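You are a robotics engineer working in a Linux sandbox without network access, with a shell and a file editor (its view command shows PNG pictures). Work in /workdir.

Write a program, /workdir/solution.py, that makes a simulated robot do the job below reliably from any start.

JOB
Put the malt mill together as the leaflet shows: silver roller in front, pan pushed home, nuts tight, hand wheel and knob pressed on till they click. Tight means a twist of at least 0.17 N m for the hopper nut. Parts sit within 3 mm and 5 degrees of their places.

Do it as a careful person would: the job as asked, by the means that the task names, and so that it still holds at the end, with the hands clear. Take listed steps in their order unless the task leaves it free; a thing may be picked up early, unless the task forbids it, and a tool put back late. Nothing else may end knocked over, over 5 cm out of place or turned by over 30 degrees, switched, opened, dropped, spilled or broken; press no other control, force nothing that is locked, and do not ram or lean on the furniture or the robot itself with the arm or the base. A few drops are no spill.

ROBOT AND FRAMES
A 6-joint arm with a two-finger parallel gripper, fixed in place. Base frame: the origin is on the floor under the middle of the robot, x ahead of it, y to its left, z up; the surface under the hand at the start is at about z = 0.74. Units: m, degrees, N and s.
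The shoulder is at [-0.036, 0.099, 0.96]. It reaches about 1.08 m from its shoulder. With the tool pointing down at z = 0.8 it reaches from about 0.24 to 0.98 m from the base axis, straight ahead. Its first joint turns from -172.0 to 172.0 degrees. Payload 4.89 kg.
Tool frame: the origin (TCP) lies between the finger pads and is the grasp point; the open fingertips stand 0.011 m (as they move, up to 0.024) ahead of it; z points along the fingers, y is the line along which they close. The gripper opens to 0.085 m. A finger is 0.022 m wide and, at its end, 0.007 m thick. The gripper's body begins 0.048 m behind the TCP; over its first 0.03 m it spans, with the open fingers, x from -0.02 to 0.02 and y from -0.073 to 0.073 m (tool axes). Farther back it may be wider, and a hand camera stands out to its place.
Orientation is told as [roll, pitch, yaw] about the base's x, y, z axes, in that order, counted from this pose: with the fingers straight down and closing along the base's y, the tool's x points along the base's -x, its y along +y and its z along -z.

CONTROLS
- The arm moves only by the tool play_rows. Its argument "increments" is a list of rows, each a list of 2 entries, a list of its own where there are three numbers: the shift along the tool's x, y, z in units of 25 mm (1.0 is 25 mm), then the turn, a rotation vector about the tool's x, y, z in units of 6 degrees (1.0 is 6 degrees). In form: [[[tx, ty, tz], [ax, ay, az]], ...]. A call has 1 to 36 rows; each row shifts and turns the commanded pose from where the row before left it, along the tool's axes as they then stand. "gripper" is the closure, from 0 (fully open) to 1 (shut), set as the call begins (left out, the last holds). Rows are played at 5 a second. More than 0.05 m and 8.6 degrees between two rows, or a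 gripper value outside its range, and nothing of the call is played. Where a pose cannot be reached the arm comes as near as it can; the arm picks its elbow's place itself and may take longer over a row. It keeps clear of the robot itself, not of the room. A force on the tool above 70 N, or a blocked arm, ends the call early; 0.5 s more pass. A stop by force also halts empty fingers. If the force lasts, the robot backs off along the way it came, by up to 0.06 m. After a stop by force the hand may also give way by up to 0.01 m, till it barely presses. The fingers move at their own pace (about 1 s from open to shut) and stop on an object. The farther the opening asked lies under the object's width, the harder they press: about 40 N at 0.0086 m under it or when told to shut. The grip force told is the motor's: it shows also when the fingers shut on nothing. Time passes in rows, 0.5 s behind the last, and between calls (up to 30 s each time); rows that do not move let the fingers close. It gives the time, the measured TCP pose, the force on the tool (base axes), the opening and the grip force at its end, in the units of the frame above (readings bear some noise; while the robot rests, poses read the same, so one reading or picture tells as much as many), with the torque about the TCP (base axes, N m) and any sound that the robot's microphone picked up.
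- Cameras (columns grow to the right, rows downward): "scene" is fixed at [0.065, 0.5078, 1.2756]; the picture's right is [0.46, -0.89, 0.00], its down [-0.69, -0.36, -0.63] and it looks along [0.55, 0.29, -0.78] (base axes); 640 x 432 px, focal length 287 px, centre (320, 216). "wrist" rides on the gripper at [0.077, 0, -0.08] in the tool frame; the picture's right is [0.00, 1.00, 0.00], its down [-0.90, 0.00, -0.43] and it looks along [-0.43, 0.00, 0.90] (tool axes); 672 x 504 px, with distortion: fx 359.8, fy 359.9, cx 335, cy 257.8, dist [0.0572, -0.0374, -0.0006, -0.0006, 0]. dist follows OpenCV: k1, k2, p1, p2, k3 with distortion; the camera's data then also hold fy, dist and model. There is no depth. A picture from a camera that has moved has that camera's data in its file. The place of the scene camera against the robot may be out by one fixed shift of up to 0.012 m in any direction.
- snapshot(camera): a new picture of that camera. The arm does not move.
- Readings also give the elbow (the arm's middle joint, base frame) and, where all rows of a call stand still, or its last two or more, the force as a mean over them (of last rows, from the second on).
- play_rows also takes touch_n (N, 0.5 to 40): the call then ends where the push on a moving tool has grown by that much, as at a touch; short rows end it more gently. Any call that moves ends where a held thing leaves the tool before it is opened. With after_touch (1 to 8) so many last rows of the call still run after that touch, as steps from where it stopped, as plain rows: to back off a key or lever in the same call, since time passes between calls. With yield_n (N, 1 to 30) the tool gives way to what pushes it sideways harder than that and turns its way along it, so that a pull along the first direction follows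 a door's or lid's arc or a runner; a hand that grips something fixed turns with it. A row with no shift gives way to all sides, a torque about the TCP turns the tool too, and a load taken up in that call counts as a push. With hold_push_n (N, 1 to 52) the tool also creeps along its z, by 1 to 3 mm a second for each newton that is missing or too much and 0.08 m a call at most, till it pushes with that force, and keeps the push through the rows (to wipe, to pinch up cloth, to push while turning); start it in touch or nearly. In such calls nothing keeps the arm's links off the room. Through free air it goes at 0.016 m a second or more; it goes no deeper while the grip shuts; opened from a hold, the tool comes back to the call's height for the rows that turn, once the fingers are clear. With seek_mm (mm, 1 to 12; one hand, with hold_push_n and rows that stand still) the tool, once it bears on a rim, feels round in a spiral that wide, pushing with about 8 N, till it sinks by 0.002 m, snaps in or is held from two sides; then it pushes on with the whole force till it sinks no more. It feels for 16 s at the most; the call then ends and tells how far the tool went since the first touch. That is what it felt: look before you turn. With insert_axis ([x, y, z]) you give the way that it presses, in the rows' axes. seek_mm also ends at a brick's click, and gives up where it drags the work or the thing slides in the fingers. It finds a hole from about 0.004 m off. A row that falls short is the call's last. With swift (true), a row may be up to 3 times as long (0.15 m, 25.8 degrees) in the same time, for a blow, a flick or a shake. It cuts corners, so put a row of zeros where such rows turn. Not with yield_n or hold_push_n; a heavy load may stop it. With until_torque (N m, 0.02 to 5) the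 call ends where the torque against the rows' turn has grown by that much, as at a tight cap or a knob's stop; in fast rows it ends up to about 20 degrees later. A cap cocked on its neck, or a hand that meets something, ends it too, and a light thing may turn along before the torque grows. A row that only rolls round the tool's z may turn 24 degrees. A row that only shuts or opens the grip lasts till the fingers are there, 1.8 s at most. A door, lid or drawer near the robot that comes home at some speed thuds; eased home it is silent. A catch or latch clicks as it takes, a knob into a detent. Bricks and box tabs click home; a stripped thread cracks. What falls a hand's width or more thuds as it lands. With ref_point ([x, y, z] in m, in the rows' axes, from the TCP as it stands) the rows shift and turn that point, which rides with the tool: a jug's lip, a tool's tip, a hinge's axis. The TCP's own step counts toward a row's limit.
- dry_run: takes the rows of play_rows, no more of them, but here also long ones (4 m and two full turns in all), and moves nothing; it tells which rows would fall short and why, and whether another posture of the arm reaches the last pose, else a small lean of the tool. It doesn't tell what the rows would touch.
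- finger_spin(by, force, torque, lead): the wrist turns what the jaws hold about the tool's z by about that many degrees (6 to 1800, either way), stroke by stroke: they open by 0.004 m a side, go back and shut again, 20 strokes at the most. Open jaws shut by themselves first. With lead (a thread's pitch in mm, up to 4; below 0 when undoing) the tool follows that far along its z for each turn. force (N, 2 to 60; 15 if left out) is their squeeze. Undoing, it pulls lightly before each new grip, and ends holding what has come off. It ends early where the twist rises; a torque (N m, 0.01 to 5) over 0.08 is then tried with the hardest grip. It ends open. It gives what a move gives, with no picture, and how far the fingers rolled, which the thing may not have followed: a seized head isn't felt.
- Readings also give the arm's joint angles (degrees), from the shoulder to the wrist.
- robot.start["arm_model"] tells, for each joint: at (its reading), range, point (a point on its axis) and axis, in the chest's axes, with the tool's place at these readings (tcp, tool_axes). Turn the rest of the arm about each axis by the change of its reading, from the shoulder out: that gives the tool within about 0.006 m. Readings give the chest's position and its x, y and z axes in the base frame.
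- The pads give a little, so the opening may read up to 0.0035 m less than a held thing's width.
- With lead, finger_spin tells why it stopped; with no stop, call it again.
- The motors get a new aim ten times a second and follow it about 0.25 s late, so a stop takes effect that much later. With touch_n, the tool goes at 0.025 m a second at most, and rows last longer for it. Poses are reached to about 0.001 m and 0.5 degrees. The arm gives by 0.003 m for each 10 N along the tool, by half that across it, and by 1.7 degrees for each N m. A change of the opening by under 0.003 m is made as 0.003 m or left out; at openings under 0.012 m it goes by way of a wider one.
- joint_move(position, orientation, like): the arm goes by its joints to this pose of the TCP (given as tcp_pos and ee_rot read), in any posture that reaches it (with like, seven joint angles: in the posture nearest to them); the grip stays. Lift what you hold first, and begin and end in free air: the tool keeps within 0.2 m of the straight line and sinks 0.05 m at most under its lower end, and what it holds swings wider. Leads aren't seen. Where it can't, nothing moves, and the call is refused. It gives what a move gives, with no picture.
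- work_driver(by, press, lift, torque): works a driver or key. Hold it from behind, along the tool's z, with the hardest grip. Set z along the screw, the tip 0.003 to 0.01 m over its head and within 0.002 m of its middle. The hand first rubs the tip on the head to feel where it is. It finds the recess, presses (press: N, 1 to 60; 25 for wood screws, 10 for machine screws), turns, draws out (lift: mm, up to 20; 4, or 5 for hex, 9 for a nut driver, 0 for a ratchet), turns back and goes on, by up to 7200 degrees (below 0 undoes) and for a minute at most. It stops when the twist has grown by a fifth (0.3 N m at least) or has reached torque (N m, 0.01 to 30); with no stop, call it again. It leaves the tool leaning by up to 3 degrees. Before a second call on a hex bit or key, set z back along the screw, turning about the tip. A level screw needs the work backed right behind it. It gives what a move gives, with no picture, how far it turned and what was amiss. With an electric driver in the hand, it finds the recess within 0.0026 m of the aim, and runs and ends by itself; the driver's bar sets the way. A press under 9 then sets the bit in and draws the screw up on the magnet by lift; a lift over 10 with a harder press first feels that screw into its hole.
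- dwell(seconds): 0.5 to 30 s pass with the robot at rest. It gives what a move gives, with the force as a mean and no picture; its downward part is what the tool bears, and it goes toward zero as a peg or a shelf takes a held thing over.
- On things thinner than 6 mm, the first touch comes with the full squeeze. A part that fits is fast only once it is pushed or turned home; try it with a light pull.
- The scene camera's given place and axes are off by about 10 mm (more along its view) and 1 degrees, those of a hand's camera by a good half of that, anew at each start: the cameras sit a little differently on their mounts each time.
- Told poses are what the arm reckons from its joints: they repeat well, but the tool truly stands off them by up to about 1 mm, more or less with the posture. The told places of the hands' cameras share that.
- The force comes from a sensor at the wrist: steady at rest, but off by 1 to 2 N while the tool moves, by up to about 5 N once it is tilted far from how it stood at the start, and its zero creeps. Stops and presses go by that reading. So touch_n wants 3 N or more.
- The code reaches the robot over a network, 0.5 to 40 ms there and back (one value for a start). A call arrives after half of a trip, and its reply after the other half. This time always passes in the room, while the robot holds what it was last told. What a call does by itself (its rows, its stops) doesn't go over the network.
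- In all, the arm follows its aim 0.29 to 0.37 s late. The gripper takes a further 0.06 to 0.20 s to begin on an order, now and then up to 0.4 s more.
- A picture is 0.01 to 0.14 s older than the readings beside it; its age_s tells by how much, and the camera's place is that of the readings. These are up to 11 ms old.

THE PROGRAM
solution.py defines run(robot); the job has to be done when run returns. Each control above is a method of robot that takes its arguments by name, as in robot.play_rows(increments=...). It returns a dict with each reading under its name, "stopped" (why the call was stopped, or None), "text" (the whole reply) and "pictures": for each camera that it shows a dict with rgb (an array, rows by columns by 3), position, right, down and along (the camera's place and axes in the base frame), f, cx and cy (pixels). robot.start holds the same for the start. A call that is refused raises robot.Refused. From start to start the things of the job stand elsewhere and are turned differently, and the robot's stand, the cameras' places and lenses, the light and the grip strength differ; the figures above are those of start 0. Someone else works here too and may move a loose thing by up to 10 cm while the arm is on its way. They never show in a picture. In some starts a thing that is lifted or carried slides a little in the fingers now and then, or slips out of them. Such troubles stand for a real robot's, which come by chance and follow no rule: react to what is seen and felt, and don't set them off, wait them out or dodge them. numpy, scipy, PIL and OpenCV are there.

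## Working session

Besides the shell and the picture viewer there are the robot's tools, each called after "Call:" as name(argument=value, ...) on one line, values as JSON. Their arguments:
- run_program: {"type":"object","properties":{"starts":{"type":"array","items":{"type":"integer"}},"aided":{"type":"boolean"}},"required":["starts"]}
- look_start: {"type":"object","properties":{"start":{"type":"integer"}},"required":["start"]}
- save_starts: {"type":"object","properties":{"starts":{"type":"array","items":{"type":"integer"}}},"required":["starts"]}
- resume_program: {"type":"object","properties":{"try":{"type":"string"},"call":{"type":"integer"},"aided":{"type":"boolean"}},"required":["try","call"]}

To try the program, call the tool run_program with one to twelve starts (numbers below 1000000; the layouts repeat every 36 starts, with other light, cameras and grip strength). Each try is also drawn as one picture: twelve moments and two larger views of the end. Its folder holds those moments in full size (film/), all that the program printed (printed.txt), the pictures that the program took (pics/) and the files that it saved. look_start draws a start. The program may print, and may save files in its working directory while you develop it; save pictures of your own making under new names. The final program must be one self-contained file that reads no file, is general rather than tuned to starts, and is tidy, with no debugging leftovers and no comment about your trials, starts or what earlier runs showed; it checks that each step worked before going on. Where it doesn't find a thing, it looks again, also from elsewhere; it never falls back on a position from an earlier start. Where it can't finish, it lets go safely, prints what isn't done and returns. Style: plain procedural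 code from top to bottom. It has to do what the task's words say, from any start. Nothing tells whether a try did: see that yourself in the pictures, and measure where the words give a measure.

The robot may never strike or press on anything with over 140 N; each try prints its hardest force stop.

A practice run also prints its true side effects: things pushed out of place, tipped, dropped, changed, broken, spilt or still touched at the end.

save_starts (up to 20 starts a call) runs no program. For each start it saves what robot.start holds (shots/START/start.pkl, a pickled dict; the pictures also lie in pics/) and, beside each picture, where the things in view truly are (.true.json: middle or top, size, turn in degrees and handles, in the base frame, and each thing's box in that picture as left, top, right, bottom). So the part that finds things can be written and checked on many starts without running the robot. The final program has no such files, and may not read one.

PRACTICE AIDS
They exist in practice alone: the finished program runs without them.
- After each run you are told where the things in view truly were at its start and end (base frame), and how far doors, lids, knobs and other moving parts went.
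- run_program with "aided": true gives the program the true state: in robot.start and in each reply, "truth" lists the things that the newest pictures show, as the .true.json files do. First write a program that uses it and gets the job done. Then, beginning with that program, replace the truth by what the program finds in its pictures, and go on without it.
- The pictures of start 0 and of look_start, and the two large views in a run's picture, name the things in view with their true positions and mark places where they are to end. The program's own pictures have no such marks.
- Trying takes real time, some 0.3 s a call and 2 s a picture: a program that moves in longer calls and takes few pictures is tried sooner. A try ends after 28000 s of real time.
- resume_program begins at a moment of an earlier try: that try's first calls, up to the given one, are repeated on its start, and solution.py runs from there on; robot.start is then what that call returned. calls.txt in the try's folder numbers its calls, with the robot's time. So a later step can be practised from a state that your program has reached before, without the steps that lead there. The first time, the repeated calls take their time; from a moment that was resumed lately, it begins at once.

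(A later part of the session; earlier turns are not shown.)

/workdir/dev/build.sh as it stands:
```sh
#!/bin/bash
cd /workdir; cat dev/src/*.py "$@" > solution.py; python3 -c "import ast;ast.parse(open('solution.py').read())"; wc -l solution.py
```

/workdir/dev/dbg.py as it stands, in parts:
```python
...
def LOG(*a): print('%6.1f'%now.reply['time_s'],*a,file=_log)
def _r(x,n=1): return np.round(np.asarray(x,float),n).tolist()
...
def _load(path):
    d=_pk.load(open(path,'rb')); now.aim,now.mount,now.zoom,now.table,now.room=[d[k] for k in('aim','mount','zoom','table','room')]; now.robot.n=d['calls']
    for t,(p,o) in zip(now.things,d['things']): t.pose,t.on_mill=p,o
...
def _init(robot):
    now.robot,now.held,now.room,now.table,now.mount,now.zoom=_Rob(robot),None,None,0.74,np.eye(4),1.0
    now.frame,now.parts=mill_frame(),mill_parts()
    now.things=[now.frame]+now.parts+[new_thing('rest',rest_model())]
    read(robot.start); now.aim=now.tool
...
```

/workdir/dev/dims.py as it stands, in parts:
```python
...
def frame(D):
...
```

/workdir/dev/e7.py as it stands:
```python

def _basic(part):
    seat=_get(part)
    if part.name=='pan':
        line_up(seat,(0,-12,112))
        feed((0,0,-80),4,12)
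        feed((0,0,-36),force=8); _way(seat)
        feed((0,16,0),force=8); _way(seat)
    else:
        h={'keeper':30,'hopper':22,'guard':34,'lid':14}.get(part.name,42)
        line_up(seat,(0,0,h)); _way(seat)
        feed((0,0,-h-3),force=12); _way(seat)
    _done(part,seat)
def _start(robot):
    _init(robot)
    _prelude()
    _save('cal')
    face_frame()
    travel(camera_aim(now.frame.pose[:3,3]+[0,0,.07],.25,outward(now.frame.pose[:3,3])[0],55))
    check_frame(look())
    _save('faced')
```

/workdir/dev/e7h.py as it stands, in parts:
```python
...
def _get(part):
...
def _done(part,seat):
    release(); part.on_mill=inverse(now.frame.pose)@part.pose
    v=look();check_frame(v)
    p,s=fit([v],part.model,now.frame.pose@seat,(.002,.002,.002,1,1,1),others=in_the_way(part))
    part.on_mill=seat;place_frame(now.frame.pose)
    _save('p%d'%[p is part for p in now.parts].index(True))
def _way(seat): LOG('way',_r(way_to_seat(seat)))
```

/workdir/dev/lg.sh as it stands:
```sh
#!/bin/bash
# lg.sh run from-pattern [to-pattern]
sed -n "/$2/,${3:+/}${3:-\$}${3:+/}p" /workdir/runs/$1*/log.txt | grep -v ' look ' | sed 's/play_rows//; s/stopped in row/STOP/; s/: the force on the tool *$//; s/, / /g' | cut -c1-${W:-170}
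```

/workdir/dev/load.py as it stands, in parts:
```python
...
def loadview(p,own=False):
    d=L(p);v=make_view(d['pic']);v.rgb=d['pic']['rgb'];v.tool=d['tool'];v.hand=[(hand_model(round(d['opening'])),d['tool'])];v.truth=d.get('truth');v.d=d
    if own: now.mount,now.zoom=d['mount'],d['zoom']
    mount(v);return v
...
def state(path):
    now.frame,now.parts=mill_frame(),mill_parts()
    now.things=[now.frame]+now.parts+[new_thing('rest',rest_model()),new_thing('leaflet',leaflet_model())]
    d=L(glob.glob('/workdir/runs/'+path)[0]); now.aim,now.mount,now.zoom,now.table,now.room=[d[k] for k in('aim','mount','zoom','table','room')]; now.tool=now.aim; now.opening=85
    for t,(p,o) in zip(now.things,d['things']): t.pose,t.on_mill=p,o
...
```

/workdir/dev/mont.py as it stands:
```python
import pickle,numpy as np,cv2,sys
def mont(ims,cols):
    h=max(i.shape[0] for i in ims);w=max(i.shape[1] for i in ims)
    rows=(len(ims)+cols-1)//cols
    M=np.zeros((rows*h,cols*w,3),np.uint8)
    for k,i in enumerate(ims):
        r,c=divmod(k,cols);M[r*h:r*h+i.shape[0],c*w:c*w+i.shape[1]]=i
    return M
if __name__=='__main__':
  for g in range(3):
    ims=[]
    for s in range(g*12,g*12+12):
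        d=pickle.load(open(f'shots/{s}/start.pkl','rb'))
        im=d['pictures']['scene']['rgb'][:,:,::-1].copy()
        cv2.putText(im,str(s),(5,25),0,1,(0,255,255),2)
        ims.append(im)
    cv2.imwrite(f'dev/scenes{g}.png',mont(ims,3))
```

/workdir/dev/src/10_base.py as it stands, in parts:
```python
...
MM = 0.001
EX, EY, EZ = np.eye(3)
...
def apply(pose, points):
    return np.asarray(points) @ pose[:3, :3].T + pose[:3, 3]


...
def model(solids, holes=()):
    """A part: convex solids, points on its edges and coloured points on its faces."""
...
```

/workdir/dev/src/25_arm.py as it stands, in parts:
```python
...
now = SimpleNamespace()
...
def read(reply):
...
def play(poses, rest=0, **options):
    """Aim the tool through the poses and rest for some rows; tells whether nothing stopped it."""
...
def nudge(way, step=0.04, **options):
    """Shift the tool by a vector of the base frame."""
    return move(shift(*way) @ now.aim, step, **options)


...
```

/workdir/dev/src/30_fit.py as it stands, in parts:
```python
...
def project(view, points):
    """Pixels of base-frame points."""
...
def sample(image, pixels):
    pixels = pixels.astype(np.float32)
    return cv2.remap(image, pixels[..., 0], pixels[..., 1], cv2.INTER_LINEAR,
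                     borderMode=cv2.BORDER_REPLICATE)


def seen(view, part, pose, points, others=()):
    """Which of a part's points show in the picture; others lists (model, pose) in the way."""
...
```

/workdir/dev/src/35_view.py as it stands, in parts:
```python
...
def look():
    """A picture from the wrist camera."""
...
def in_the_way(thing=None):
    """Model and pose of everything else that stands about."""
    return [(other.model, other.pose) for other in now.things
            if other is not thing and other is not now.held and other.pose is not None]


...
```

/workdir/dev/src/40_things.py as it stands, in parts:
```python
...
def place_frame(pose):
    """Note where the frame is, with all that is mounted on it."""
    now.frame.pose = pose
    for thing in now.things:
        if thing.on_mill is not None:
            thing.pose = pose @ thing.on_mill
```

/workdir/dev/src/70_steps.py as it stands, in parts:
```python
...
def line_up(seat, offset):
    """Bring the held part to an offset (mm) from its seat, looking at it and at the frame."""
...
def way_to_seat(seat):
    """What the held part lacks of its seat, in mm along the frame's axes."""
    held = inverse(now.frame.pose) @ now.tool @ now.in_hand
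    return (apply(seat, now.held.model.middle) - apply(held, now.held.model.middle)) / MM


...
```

Call:
resume_program(try="022_start15", call=298, aided=true)

```text
start 15: the program ran to its end; ended at 611 s after 54 calls; force stops 0; side effects: none; picture: runs/023_start15/film.png
truly, at the start (base frame, m): mill frame middle [0.454, 0.622, 0.808], turned -40.0 degrees; grist pan middle [0.24, 0.627, 0.761], turned -54.0 degrees; drive roller middle [0.603, 0.403, 0.762], turned -118.0 degrees; idle roller middle [0.621, 0.486, 0.762], turned -118.0 degrees; bearing keeper middle [0.385, 0.316, 0.755], turned -117.0 degrees; bearing keeper middle [0.299, 0.518, 0.755], turned 61.0 degrees; malt hopper middle [0.326, 0.776, 0.777], turned 148.0 degrees; finger guard middle [0.168, 0.724, 0.751], turned -160.0 degrees; hopper lid middle [-0.051, 0.805, 0.753], turned -121.0 degrees; hopper nut middle [0.256, 0.443, 0.752], turned 155.0 degrees; hopper nut middle [0.314, 0.377, 0.752], turned 78.0 degrees; hand wheel middle [0.554, 0.283, 0.76], turned -42.0 degrees; roller knob middle [0.117, 0.805, 0.753], turned 165.0 degrees
truly, at the end (base frame, m): mill frame middle [0.454, 0.622, 0.808], turned -39.0 degrees; grist pan middle [0.444, 0.61, 0.773], turned -39.0 degrees; drive roller middle [0.452, 0.602, 0.825], turned 51.0 degrees; idle roller middle [0.455, 0.642, 0.825], turned -129.0 degrees; bearing keeper middle [0.404, 0.663, 0.846], turned -39.0 degrees; malt hopper middle [0.454, 0.623, 0.898], turned 141.0 degrees; finger guard middle [0.168, 0.724, 0.751], turned -160.0 degrees; hopper lid middle [-0.051, 0.805, 0.753], turned -121.0 degrees; hopper nut middle [0.404, 0.663, 0.877], turned 21.0 degrees; hopper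 nut middle [0.314, 0.377, 0.752], turned 78.0 degrees; hand wheel middle [0.554, 0.283, 0.76], turned -42.0 degrees; roller knob middle [0.117, 0.805, 0.753], turned 165.0 degrees; mill leaflet middle [0.775, 0.656, 0.873], turned -44.0 degrees
```

```bash
cd /workdir && W=900 dev/lg.sh 023 '.' 
```

```text
 563.0 #299  1 {'gripper': 0.61} F [0.1 0.8 0.1] T [-0.13 0.01 0.0] w 32.8  
 563.0 [([0.404 0.663 0.877] 62.0)]
 570.2 #306  1 {'gripper': 1.0} F [-0.2 -0.9 0.6] T [-0.19 0.08 -0.01] w 24.5  
 609.8 [(-21.1 0.1) (-20.3 0.11) (-19.2 0.12) (-18.4 0.11) (-17.1 0.13) (-16.2 0.12) (-15.4 0.13) (-14.1 0.12) (-13.3 0.13) (-12.4 0.17) (-11.1 0.18) (-10.3 0.12) (-9.2 0.2) (-8.4 0.15) (-7.2 0.19) (-6.4 0.22) (-5.1 0.19) (-4.4 0.23) (-3.2 0.24) (-2.5 0.2) (-1.3 0.26) (-0.2 0.22) (0.5 0.23) (1.6 0.25) (2.6 0.29) (3.7 0.32) (4.5 0.32) (5.5 0.29) (6.5 0.32) (7.6 0.34) (8.5 0.32) (9.5 0.34) (10.4 0.37) (11.4 0.37) (12.3 0.39) (13.2 0.4) (14.4 0.47) (15.3 0.38) (16.1 0.43) (17.1 0.43) (18.4 0.45) (19.3 0.38) (20.1 0.44) (21.3 0.56)]
 611.0 #351  1 {'gripper': 0.61} F [0.2 0.8 -0.2] T [-0.13 0.03 0.0] w 33.3  
 611.0 [([0.404 0.663 0.877] 21.0)] [([0.454 0.622 0.808] -39.0)]
```

```bash
cd /workdir && cat > dev/e8.py <<'EOF'
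def run(robot):
    _init(robot); _load('/workdir/runs/022_start15/state_n.pkl'); now.robot.n=352; now.aim=now.tool
    part=now.parts[6]; part.on_mill=part.seats[0]; place_frame(now.frame.pose)
    nudge(0.07*EZ)
    for part in now.parts[8:10]: _basic(part)
    for part in now.parts[10:]:
        seat=_get(part)
        out=seat[:3,2]
        line_up(seat,out*22); _way(seat)
        Fi=now.frame.pose[:3,:3].T
        play([],rest=3); f0=np.array(now.reply['mean force'])
        nudge(-Fi.T@out*8*MM,2*MM)
        o=[]
        for k in range(26):
            nudge(-Fi.T@out*MM); f=Fi@(now.force-f0)
            o.append((_r(way_to_seat(seat)),_r(f,0)))
            if np.linalg.norm(f)>35: break
        LOG(o)
        look()
        _done(part,seat)
EOF
dev/build.sh dev/dbg.py dev/e7h.py dev/e7.py dev/e8.py
```

```text
1235 solution.py
```

Call:
resume_program(try="023_start15", call=352, aided=true)

```text
start 15: the program ran to its end; ended at 788 s after 133 calls; force stops 0; side effects: none; picture: runs/024_start15/film.png
truly, at the start (base frame, m): mill frame middle [0.454, 0.622, 0.808], turned -40.0 degrees; grist pan middle [0.24, 0.627, 0.761], turned -54.0 degrees; drive roller middle [0.603, 0.403, 0.762], turned -118.0 degrees; idle roller middle [0.621, 0.486, 0.762], turned -118.0 degrees; bearing keeper middle [0.385, 0.316, 0.755], turned -117.0 degrees; bearing keeper middle [0.299, 0.518, 0.755], turned 61.0 degrees; malt hopper middle [0.326, 0.776, 0.777], turned 148.0 degrees; finger guard middle [0.168, 0.724, 0.751], turned -160.0 degrees; hopper lid middle [-0.051, 0.805, 0.753], turned -121.0 degrees; hopper nut middle [0.256, 0.443, 0.752], turned 155.0 degrees; hopper nut middle [0.314, 0.377, 0.752], turned 78.0 degrees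; hand wheel middle [0.554, 0.283, 0.76], turned -42.0 degrees; roller knob middle [0.117, 0.805, 0.753], turned 165.0 degrees
truly, at the end (base frame, m): mill frame middle [0.455, 0.62, 0.808], turned -40.0 degrees; grist pan middle [0.445, 0.609, 0.773], turned -40.0 degrees; drive roller middle [0.453, 0.601, 0.825], turned 50.0 degrees; bearing keeper middle [0.406, 0.662, 0.846], turned -40.0 degrees; bearing keeper middle [0.505, 0.579, 0.846], turned 140.0 degrees; malt hopper middle [0.455, 0.621, 0.898], turned 140.0 degrees; hopper lid middle [0.455, 0.621, 0.942], turned 140.0 degrees; hopper nut middle [0.406, 0.662, 0.877], turned 20.0 degrees; hopper nut middle [0.314, 0.377, 0.752], turned 78.0 degrees; hand wheel middle [0.525, 0.541, 0.825], turned -130.0 degrees; roller knob middle [0.391, 0.695, 0.825], turned 50.0 degrees; roller rest middle [0.612, 0.444, 0.745], turned -28.0 degrees; mill leaflet middle [0.775, 0.656, 0.873], turned -44.0 degrees
```

```bash
cd /workdir && W=1200 dev/lg.sh 024 '.' | grep -v "'gripper" | sed 's/T \[[^]]*\]//' 
```

```text
 612.4 plan guard (0.23 [0.0 0.0 -1.0] [0.0 0.0 -1.0])
 612.4 > take guard
 615.9    fit ['guard'] moved [0.1 0.2 -0.0 -0.0 -0.0 0.0] share 0.94
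 621.4 #358  10 {'touch_n': 8.0} F [0.1 0.5 0.8]  w 29.3  
 621.4    fit ['guard'] moved [0.3 0.1 0.1 0.0 -0.0 -0.0] share 0.79
 624.7    in hand [-0.3 -0.0 -0.1 0.1 -0.7 0.1] share 0.83
 624.7 > line_up
 629.9    fit ['frame'] moved [0.1 -1.3 -0.0 0.0 -0.0 -0.6] share 0.53
 629.9    in hand [-0.2 0.2 -0.2 -0.1 -0.5 -0.1] share 0.83
 633.3 way [-0.3 0.3 -33.7]
 637.0 #368  36 {'touch_n': 12.0} F [0.3 0.8 1.0]  w 12.0 STOP 16: the force on the tool changed by as much as was asked; the commanded pose now lies on the row's line as far along as the tool got 
 639.2 #369  29 {'touch_n': 12.0} F [0.4 0.5 1.3]  w 12.0 STOP 8
 639.2 way [-1.2 -0.3 -25.5]
 639.2 > release
 642.4    fit ['frame'] moved [-0.1 -0.1 -0.1 -0.0 -0.0 -0.2] share 0.55
 642.4    fit ['guard'] moved [0.8 1.4 -0.7 0.8 -0.4 0.6] share 0.57
 642.4 STATE p8 call 372
 642.4 plan lid (0.15 [0.0 0.0 -1.0] [0.0 0.0 -1.0])
 642.4 > take lid
 646.9    fit ['lid'] moved [-0.1 -0.3 -0.2 0.0 0.0 -1.1] share 0.84
 654.8 #379  11 {'touch_n': 8.0} F [0.9 0.8 0.7]  w 35.5  
 654.8    fit ['lid'] moved [0.2 0.3 0.0 0.0 0.0 0.5] share 0.77
 658.0    in hand [-0.2 0.4 0.1 0.0 0.5 -0.7] share 0.85
 658.0 > line_up
 664.5    fit ['frame'] moved [-0.1 0.2 -0.1 0.0 -0.0 0.2] share 0.58
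 664.5    in hand [-0.6 0.0 -0.5 0.3 0.9 -0.5] share 0.89
 667.9 way [-0.4 -0.1 -14.0]
 671.9 #389  17 {'touch_n': 12.0} F [0.6 1.4 10.6]  w 18.5  
 671.9 way [-0.8 -0.5 -2.0]
 671.9 > release
 675.1    fit ['frame'] moved [0.5 0.2 -0.1 0.0 -0.0 0.1] share 0.61
 675.1    fit ['lid'] moved [-0.1 -0.6 2.6 -3.2 0.4 0.8] share 0.75
 675.1 STATE p9 call 392
 675.1 plan knob (2.57 [-0.71 0.0 -0.71] [0.54 -0.46 -0.71])
 675.1 > take knob
 682.2    fit ['knob'] moved [0.5 0.3 0.0 0.0 0.0 -4.4] share 0.73
 687.6 #397  10 {'touch_n': 8.0} F [-0.9 0.2 0.8]  w 45.5  
 687.6    fit ['knob'] moved [0.1 -0.2 0.2 -0.0 0.0 -0.0] share 0.81
 690.8    in hand [0.8 0.3 -1.2 0.0 -0.1 0.0] share 0.97
 690.8 > line_up
 700.7    fit ['frame'] moved [-1.0 0.2 -0.4 -0.1 -0.0 0.6] share 0.82
 700.7    in hand [1.2 0.2 -1.9 0.0 -4.0 0.0] share 0.84
 703.0 way [21.7 -0.1 0.5]
 717.5 #421  1 {} F [-4.5 1.3 3.6]  w 27.5  {'heard': 'snap'}
 729.0 [([14.6 0.4 -0.5] [-6.0 -0.0 1.0]) ([14.2 0.5 -0.9] [-9.0 0.0 2.0]) ([13.9 0.4 -0.8] [-10.0 1.0 3.0]) ([13.9 0.4 -0.8] [-11.0 -1.0 3.0]) ([13.4 0.3 -1.3] [-13.0 1.0 3.0]) ([12.9 0.3 -1.7] [-14.0 1.0 4.0]) ([12.9 0.2 -1.9] [-16.0 -1.0 5.0]) ([5.9 -0.1 0.0] [-3.0 1.0 4.0]) ([5.2 -0.1 -0.1] [-3.0 1.0 3.0]) ([3.6 0.1 0.0] [-3.0 -0.0 4.0]) ([2.9 0.1 0.0] [-2.0 1.0 3.0]) ([1.9 0.1 -0.3] [-4.0 -0.0 4.0]) ([1.2 0.1 -0.2] [-4.0 -1.0 3.0]) ([1.1 0.0 -0.2] [-6.0 -0.0 3.0]) ([1.0 0.1 -0.4] [-8.0 1.0 3.0]) ([1.0 0.1 -0.3] [-11.0 -0.0 2.0]) ([0.9 0.3 -0.6] [-14.0 1.0 2.0]) ([1.0 0.2 -0.6] [-14.0 1.0 2.0]) ([0.9 0.3 -0.6] [-18.0 3.0 2.0]) ([0.9 0.4 -0.6] [-19.0 1.0 2.0]) ([0.9 0.4 -0.6] [-23.0 3.0 3.0]) ([0.8 0.5 -0.7] [-24.0 1.0 3.0]) ([0.4 0.5 -0.8] [-27.0 3.0 3.0]) ([-0.6 0.4 -0.8] [-28.0 3.0 1.0]) ([-2.3 -0.2 -0.9] [-27.0 3.0 1.0]) ([-3.1 -0.0 -0.8] [-26.0 3.0 1.0])]
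 729.0 > release
 732.9    fit ['frame'] moved [3.4 -0.3 0.1 -0.0 0.0 -0.2] share 0.89
 732.9    fit ['knob'] moved [1.4 -0.4 1.9 -0.1 0.1 0.0] share 0.89
 732.9 STATE p10 call 438
 732.9 plan hand wheel (2.14 [0.71 0.0 -0.71] [-0.54 0.45 -0.71])
 732.9 > take hand wheel
 738.4    fit ['hand wheel'] moved [-0.0 -0.1 -0.0 -0.0 -0.0 -0.1] share 0.93
 743.9 #443  10 {'touch_n': 8.0} F [-1.2 0.0 0.4]  w 40.5  
 743.9    fit ['hand wheel'] moved [-0.5 0.3 0.3 -0.0 -0.0 -0.2] share 0.93
 747.1    in hand [-0.4 0.2 -0.6 0.4 -0.0 -0.2] share 0.86
 747.1 > line_up
 753.8    fit ['frame'] moved [0.1 0.6 0.4 -0.0 0.0 0.3] share 0.75
 753.8    in hand [3.1 0.5 0.7 2.4 -1.7 1.8] share 0.88
 758.3 way [-21.6 -0.5 0.3]
 774.5 #470  1 {} F [2.4 -2.4 -0.8]  w 22.0  {'heard': 'snap'}
 784.3 [([-13.7 -0.7 0.0] [1.0 0.0 -0.0]) ([-11.9 -0.9 0.3] [1.0 0.0 0.0]) ([-11.5 -0.5 -0.5] [1.0 -0.0 0.0]) ([-9.9 -0.9 -0.4] [1.0 0.0 0.0]) ([-9.1 -0.3 -0.3] [1.0 -0.0 1.0]) ([-8.3 -1.1 -0.2] [1.0 -1.0 1.0]) ([-7.6 -0.5 -0.0] [0.0 0.0 1.0]) ([-6.2 -0.6 -0.2] [1.0 -0.0 1.0]) ([-5.5 -0.4 -0.2] [1.0 0.0 0.0]) ([-4.0 -0.6 -0.5] [1.0 -0.0 0.0]) ([-3.2 -0.3 -0.2] [1.0 0.0 -0.0]) ([-1.8 -0.8 -0.4] [1.0 -0.0 -0.0]) ([-1.9 -0.7 -0.5] [1.0 -0.0 -0.0]) ([-0.7 -0.9 -0.1] [2.0 -0.0 -0.0]) ([0.6 -0.5 -0.4] [3.0 -1.0 -0.0]) ([0.9 -0.6 -0.5] [5.0 -2.0 -0.0]) ([0.9 -0.3 -0.5] [6.0 -1.0 -1.0]) ([0.9 -0.5 -0.5] [8.0 -2.0 -1.0]) ([0.9 -0.3 -0.4] [10.0 -1.0 -1.0]) ([1.0 -0.3 -0.5] [13.0 -1.0 -1.0]) ([1.0 -0.3 -0.5] [17.0 -2.0 -2.0]) ([0.7 -0.1 -0.5] [19.0 -1.0 -2.0]) ([0.7 -0.3 -0.4] [20.0 -3.0 -2.0]) ([0.7 -0.2 -0.5] [22.0 -2.0 -2.0]) ([1.1 -0.0 -0.6] [24.0 -2.0 -2.0]) ([2.3 0.4 -0.6] [24.0 -3.0 -2.0])]
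 784.3 > release
 788.0    fit ['frame'] moved [-1.4 -0.1 -0.1 0.0 0.0 -0.5] share 0.78
 788.0    fit ['hand wheel'] moved [-0.3 0.5 -0.2 -0.0 0.1 0.2] share 0.85
 788.0 STATE p11 call 485
```

```bash
cd /workdir && grep -n "look" runs/024*/log.txt | awk '{print $2,$3,$5}' | paste -sd' '; python3 dev/show.py 024 3 4 9 13 14 19 -c 3 -s 0.95 -g 1.4
```

```text
615.9 #355 0 621.4 #359 1 624.7 #362 2 629.9 #364 3 642.4 #372 4 646.9 #374 5 654.8 #380 6 658.0 #383 7 664.5 #385 8 675.1 #392 9 682.2 #394 10 687.6 #398 11 690.8 #401 12 700.7 #404 13 729.0 #435 14 732.9 #438 15 738.4 #440 16 743.9 #444 17 747.1 #447 18 753.8 #449 19 784.3 #482 20 788.0 #485 21
```

View /workdir/dev/v.png

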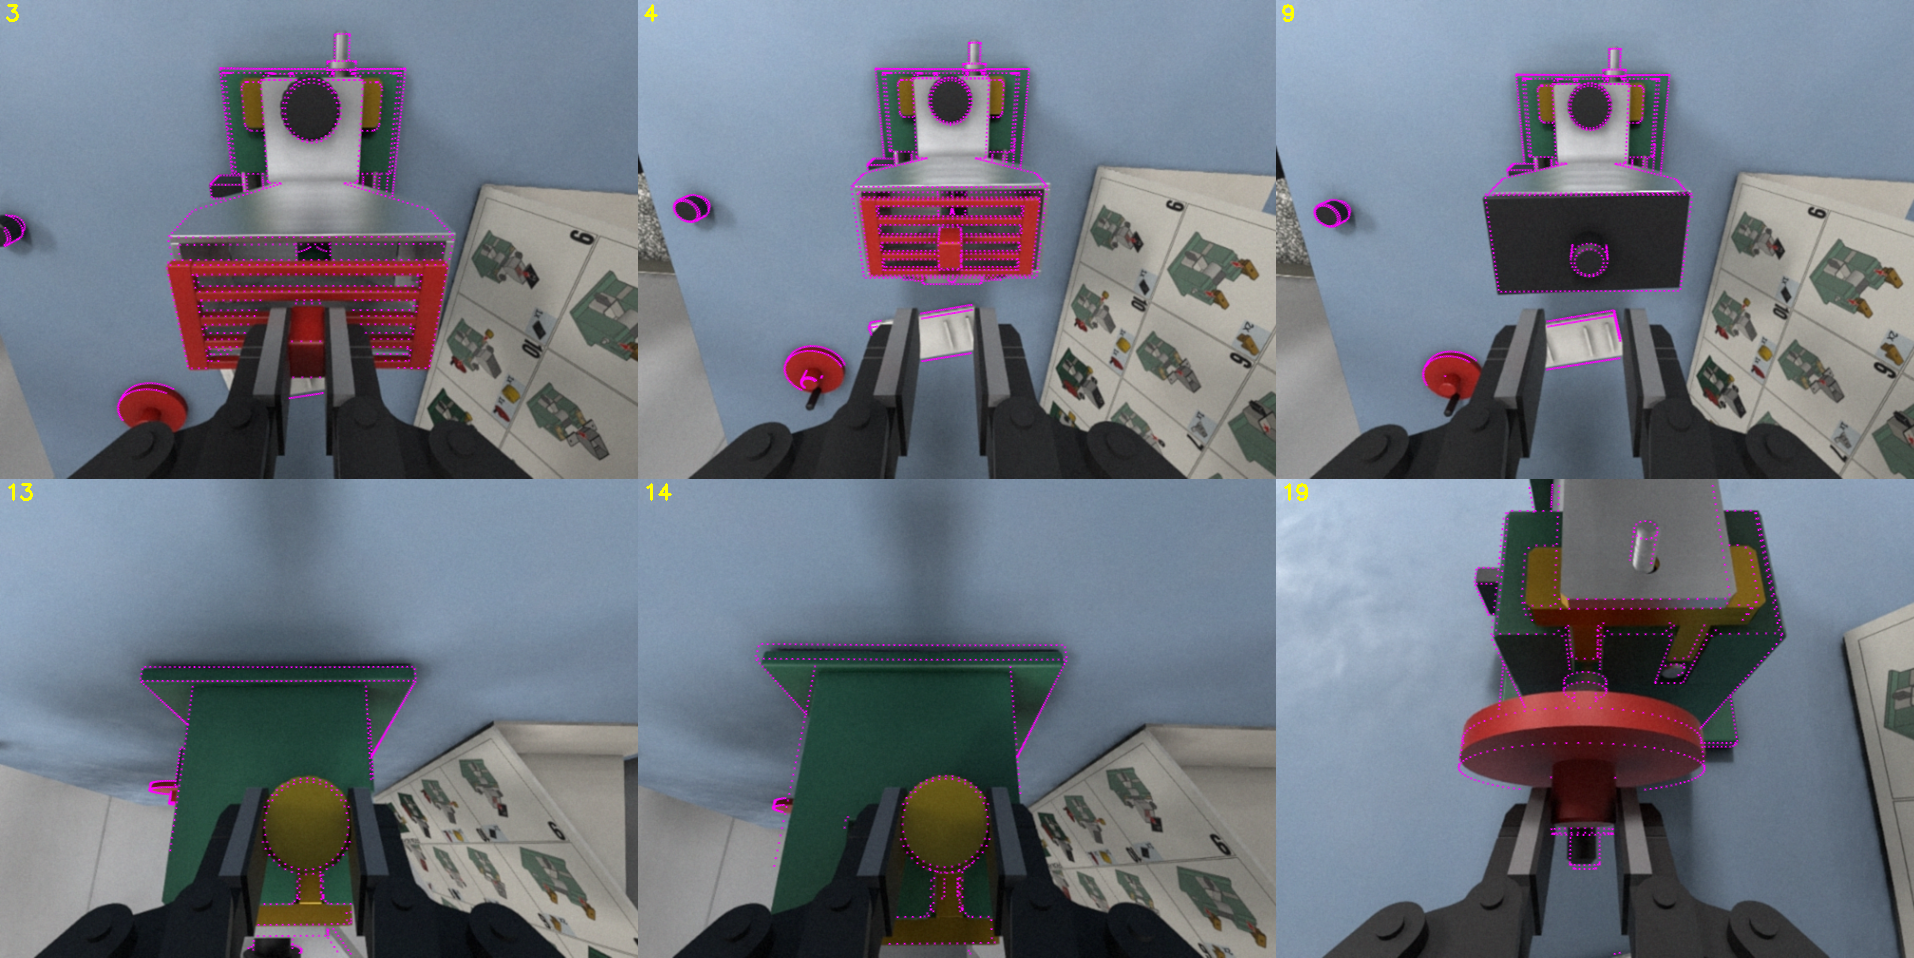

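```bash
cd /workdir
cat > dev/t3.py <<'EOF'
exec(open('/workdir/dev/load.py').read())
for run in ('017','020'):
    state(run+'*/state_cal.pkl')
    R={}
    for k in range(10):
        v=loadview(glob.glob('/workdir/runs/%s*'%run)[0]+'/v%03d.pkl'%k)
        lg=np.log(cv2.blur(v.smooth,(3,3))+4)
        f=np.dstack([lg[...,0]-lg[...,1],lg[...,2]-lg[...,1],lg[...,1]])
        blue=(f[...,1]-f[...,0])>0.2
        ref=np.median(f[blue],axis=0)
        if k<3: print(run,k,'table',ref,np.exp(np.median(lg[blue],axis=0)),blue.mean())
        for t in now.things:
            if t.pose is None: continue
            sh=seen(v,t.model,t.pose,t.model.face,in_the_way(t))
            for c in set(t.model.colour):
                m=sh&(t.model.colour==c)
                if m.sum()>3:
                    px=project(v,apply(t.pose,t.model.face[m]))
                    R.setdefault((t.name,str(c)),[]).append(sample(f,px[:,None])[:,0]-ref)
        R.setdefault(('table',''),[]).append(f[blue][::50]-ref)
    for k,x in R.items():
        x=np.vstack(x);print('%-24s'%(k,),' | '.join(' '.join('%5.2f'%a for a in np.percentile(x[:,i],(5,25,50,75,95))) for i in range(3)))
EOF
python3 dev/t3.py
```

```text
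017 0 table [-0.159  0.168  4.458] [ 73.626  86.275 102.448] 0.44936342592592593
017 1 table [-0.158  0.17   4.48 ] [ 75.218  88.208 104.929] 0.6151974678760394
017 2 table [-0.16  0.17  4.61] [ 85.59  100.514 119.637] 0.46445991591080876
('frame', 'green')       -0.84 -0.62 -0.49 -0.36 -0.09 | -0.45 -0.38 -0.33 -0.27 -0.15 | -1.52 -0.83 -0.51 -0.23  0.02
('frame', 'pale')        -0.09 -0.01  0.08  0.12  0.15 | -0.21 -0.18 -0.15 -0.12 -0.10 | -0.36 -0.17 -0.01  0.26  0.56
('black roller', 'pale')  0.03  0.06  0.09  0.12  0.13 | -0.13 -0.11 -0.08 -0.05 -0.02 | -0.71 -0.26 -0.17 -0.07  0.03
('black roller', 'black')  0.04  0.09  0.11  0.13  0.14 | -0.14 -0.11 -0.08 -0.06 -0.01 | -1.31 -1.10 -0.94 -0.61 -0.22
('silver roller', 'pale')  0.04  0.09  0.11  0.13  0.14 | -0.14 -0.11 -0.10 -0.07 -0.03 | -0.36 -0.24 -0.14 -0.05  0.05
('keeper', 'yellow')      0.10  0.19  0.26  0.38  0.40 | -1.27 -1.14 -0.76 -0.44 -0.19 | -0.78 -0.55 -0.41 -0.16  0.74
('nut', 'black')         -0.05 -0.00  0.04  0.12  0.14 | -0.11 -0.08 -0.03 -0.00  0.04 | -1.46 -1.10 -0.79 -0.55 -0.22
('hand wheel', 'red')     0.64  1.28  1.38  1.45  1.66 | -0.26 -0.22 -0.20 -0.14 -0.03 | -1.64 -1.31 -1.14 -0.99 -0.67
('hand wheel', 'black')   0.10  0.25  0.67  1.05  1.29 | -0.13 -0.10 -0.07 -0.03  0.01 | -2.11 -1.78 -1.46 -1.02 -0.69
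('rest', 'pale')          0.04  0.11  0.14  0.15  0.15 | -0.16 -0.15 -0.15 -0.11 -0.03 | -0.42 -0.12  0.06  0.24  0.36
('table', '')            -0.60 -0.02 -0.00  0.01  0.03 | -0.37 -0.02  0.00  0.01  0.02 | -0.92 -0.24 -0.00  0.16  0.32
('pan', 'black')         -0.02  0.02  0.05  0.11  0.14 | -0.12 -0.09 -0.03 -0.00  0.04 | -1.50 -1.24 -0.84 -0.31 -0.07
('pan', 'pale')           0.05  0.09  0.13  0.15  0.15 | -0.18 -0.17 -0.15 -0.11 -0.06 | -0.61 -0.26 -0.04  0.16  0.45
('hopper', 'pale')       -0.00  0.06  0.10  0.12  0.14 | -0.13 -0.10 -0.08 -0.04  0.01 | -0.72 -0.27  0.10  0.43  0.92
('guard', 'red')          0.40  0.57  0.69  0.85  1.23 | -0.14 -0.12 -0.08 -0.06 -0.03 | -1.43 -0.88 -0.51 -0.26  0.01
('lid', 'black')          0.06  0.10  0.13  0.14  0.15 | -0.12 -0.11 -0.10 -0.07 -0.02 | -1.57 -0.65 -0.53 -0.38 -0.08
('knob', 'yellow')        0.13  0.20  0.26  0.29  0.31 | -1.28 -1.11 -0.86 -0.54 -0.28 | -0.56 -0.29 -0.02  0.36  0.60
020 0 table [-0.129  0.126  4.512] [ 79.981  91.071 103.766] 0.46496480536659107
020 1 table [-0.128  0.125  4.703] [ 96.87  110.306 125.66 ] 0.5808413643235072
020 2 table [-0.133  0.127  4.662] [ 92.528 105.893 120.694] 0.42295859315948603
('frame', 'green')       -0.90 -0.63 -0.48 -0.31 -0.10 | -0.49 -0.38 -0.33 -0.25 -0.14 | -1.69 -0.97 -0.53 -0.32 -0.06
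('frame', 'pale')        -0.07  0.01  0.06  0.11  0.14 | -0.21 -0.17 -0.15 -0.12 -0.10 | -0.52 -0.29 -0.09  0.10  0.44
('black roller', 'pale')  0.03  0.06  0.09  0.12  0.13 | -0.13 -0.11 -0.08 -0.05 -0.02 | -0.66 -0.37 -0.25 -0.17 -0.01
('black roller', 'black')  0.04  0.09  0.12  0.13  0.15 | -0.15 -0.12 -0.09 -0.06 -0.02 | -1.30 -1.12 -0.97 -0.64 -0.31
('silver roller', 'pale')  0.04  0.09  0.12  0.13  0.14 | -0.14 -0.12 -0.10 -0.07 -0.03 | -0.40 -0.24 -0.16 -0.09  0.01
('keeper', 'yellow')      0.11  0.22  0.29  0.38  0.40 | -1.24 -1.11 -0.78 -0.45 -0.21 | -0.81 -0.51 -0.32 -0.04  0.60
('nut', 'black')         -0.01  0.03  0.05  0.11  0.14 | -0.11 -0.08 -0.03 -0.01  0.02 | -1.55 -1.10 -0.86 -0.55 -0.21
('hand wheel', 'red')     0.59  1.24  1.40  1.44  1.61 | -0.27 -0.23 -0.21 -0.12 -0.02 | -1.61 -1.27 -1.11 -1.02 -0.59
('hand wheel', 'black')   0.04  0.20  0.56  0.92  1.17 | -0.19 -0.12 -0.07 -0.02 -0.00 | -1.85 -1.55 -1.21 -0.96 -0.64
('rest', 'pale')          0.04  0.12  0.14  0.15  0.16 | -0.16 -0.16 -0.15 -0.12 -0.04 | -0.44 -0.16  0.08  0.27  0.36
('table', '')            -0.59 -0.01  0.00  0.01  0.02 | -0.38 -0.01  0.00  0.01  0.02 | -0.94 -0.24 -0.00  0.11  0.22
('pan', 'black')         -0.01  0.03  0.06  0.12  0.14 | -0.13 -0.10 -0.04 -0.00  0.03 | -1.61 -1.39 -0.94 -0.51 -0.19
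('pan', 'pale')           0.04  0.09  0.13  0.14  0.16 | -0.19 -0.17 -0.15 -0.11 -0.07 | -0.76 -0.42 -0.21  0.07  0.36
('hopper', 'pale')        0.00  0.04  0.10  0.12  0.13 | -0.12 -0.10 -0.08 -0.03  0.01 | -0.70 -0.42 -0.19 -0.04  0.36
('guard', 'red')          0.38  0.54  0.66  0.83  1.25 | -0.14 -0.11 -0.08 -0.06 -0.03 | -1.66 -0.84 -0.57 -0.35 -0.09
('knob', 'yellow')        0.15  0.20  0.27  0.30  0.32 | -1.35 -1.15 -0.87 -0.48 -0.30 | -0.74 -0.44 -0.10  0.25  0.37
('lid', 'black')          0.04  0.10  0.13  0.14  0.15 | -0.12 -0.11 -0.10 -0.07 -0.02 | -1.73 -0.64 -0.51 -0.41 -0.06
```

```bash
cd /workdir && ls dev dev/src runs && wc -l dev/src/*
```

```text
dev:
build.sh
cal0.pkl
cal17.pkl
d1.py
d2.py
d3.py
dbg.py
dims.py
e1.py
e2.py
e3.py
e4.py
e5.py
e6.py
e7.py
e7h.py
e8.py
geo.py
lay.py
lg.sh
lib0.py
load.py
mont.py
scenes0.png
scenes1.png
scenes2.png
show.py
src
t1.py
t2.py
t3.py
v.png
v2.png

dev/src:
10_base.py
20_parts.py
25_arm.py
30_fit.py
35_view.py
40_things.py
60_plan.py
65_frame.py
70_steps.py

runs:
002_start1
004_start0
005_start0
006_start0
007_start17
008_start1
008_start27
008_start4
009_start1
010_start1
011_start17
012_start17
013_start17
014_start17
015_start17
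016_start17
017_start17
018_start17
019_start17
020_start15
021_start15
022_start15
023_start15
024_start15
  216 dev/src/10_base.py
  123 dev/src/20_parts.py
  267 dev/src/25_arm.py
  120 dev/src/30_fit.py
   78 dev/src/35_view.py
   81 dev/src/40_things.py
   63 dev/src/60_plan.py
   44 dev/src/65_frame.py
   97 dev/src/70_steps.py
 1089 total
```

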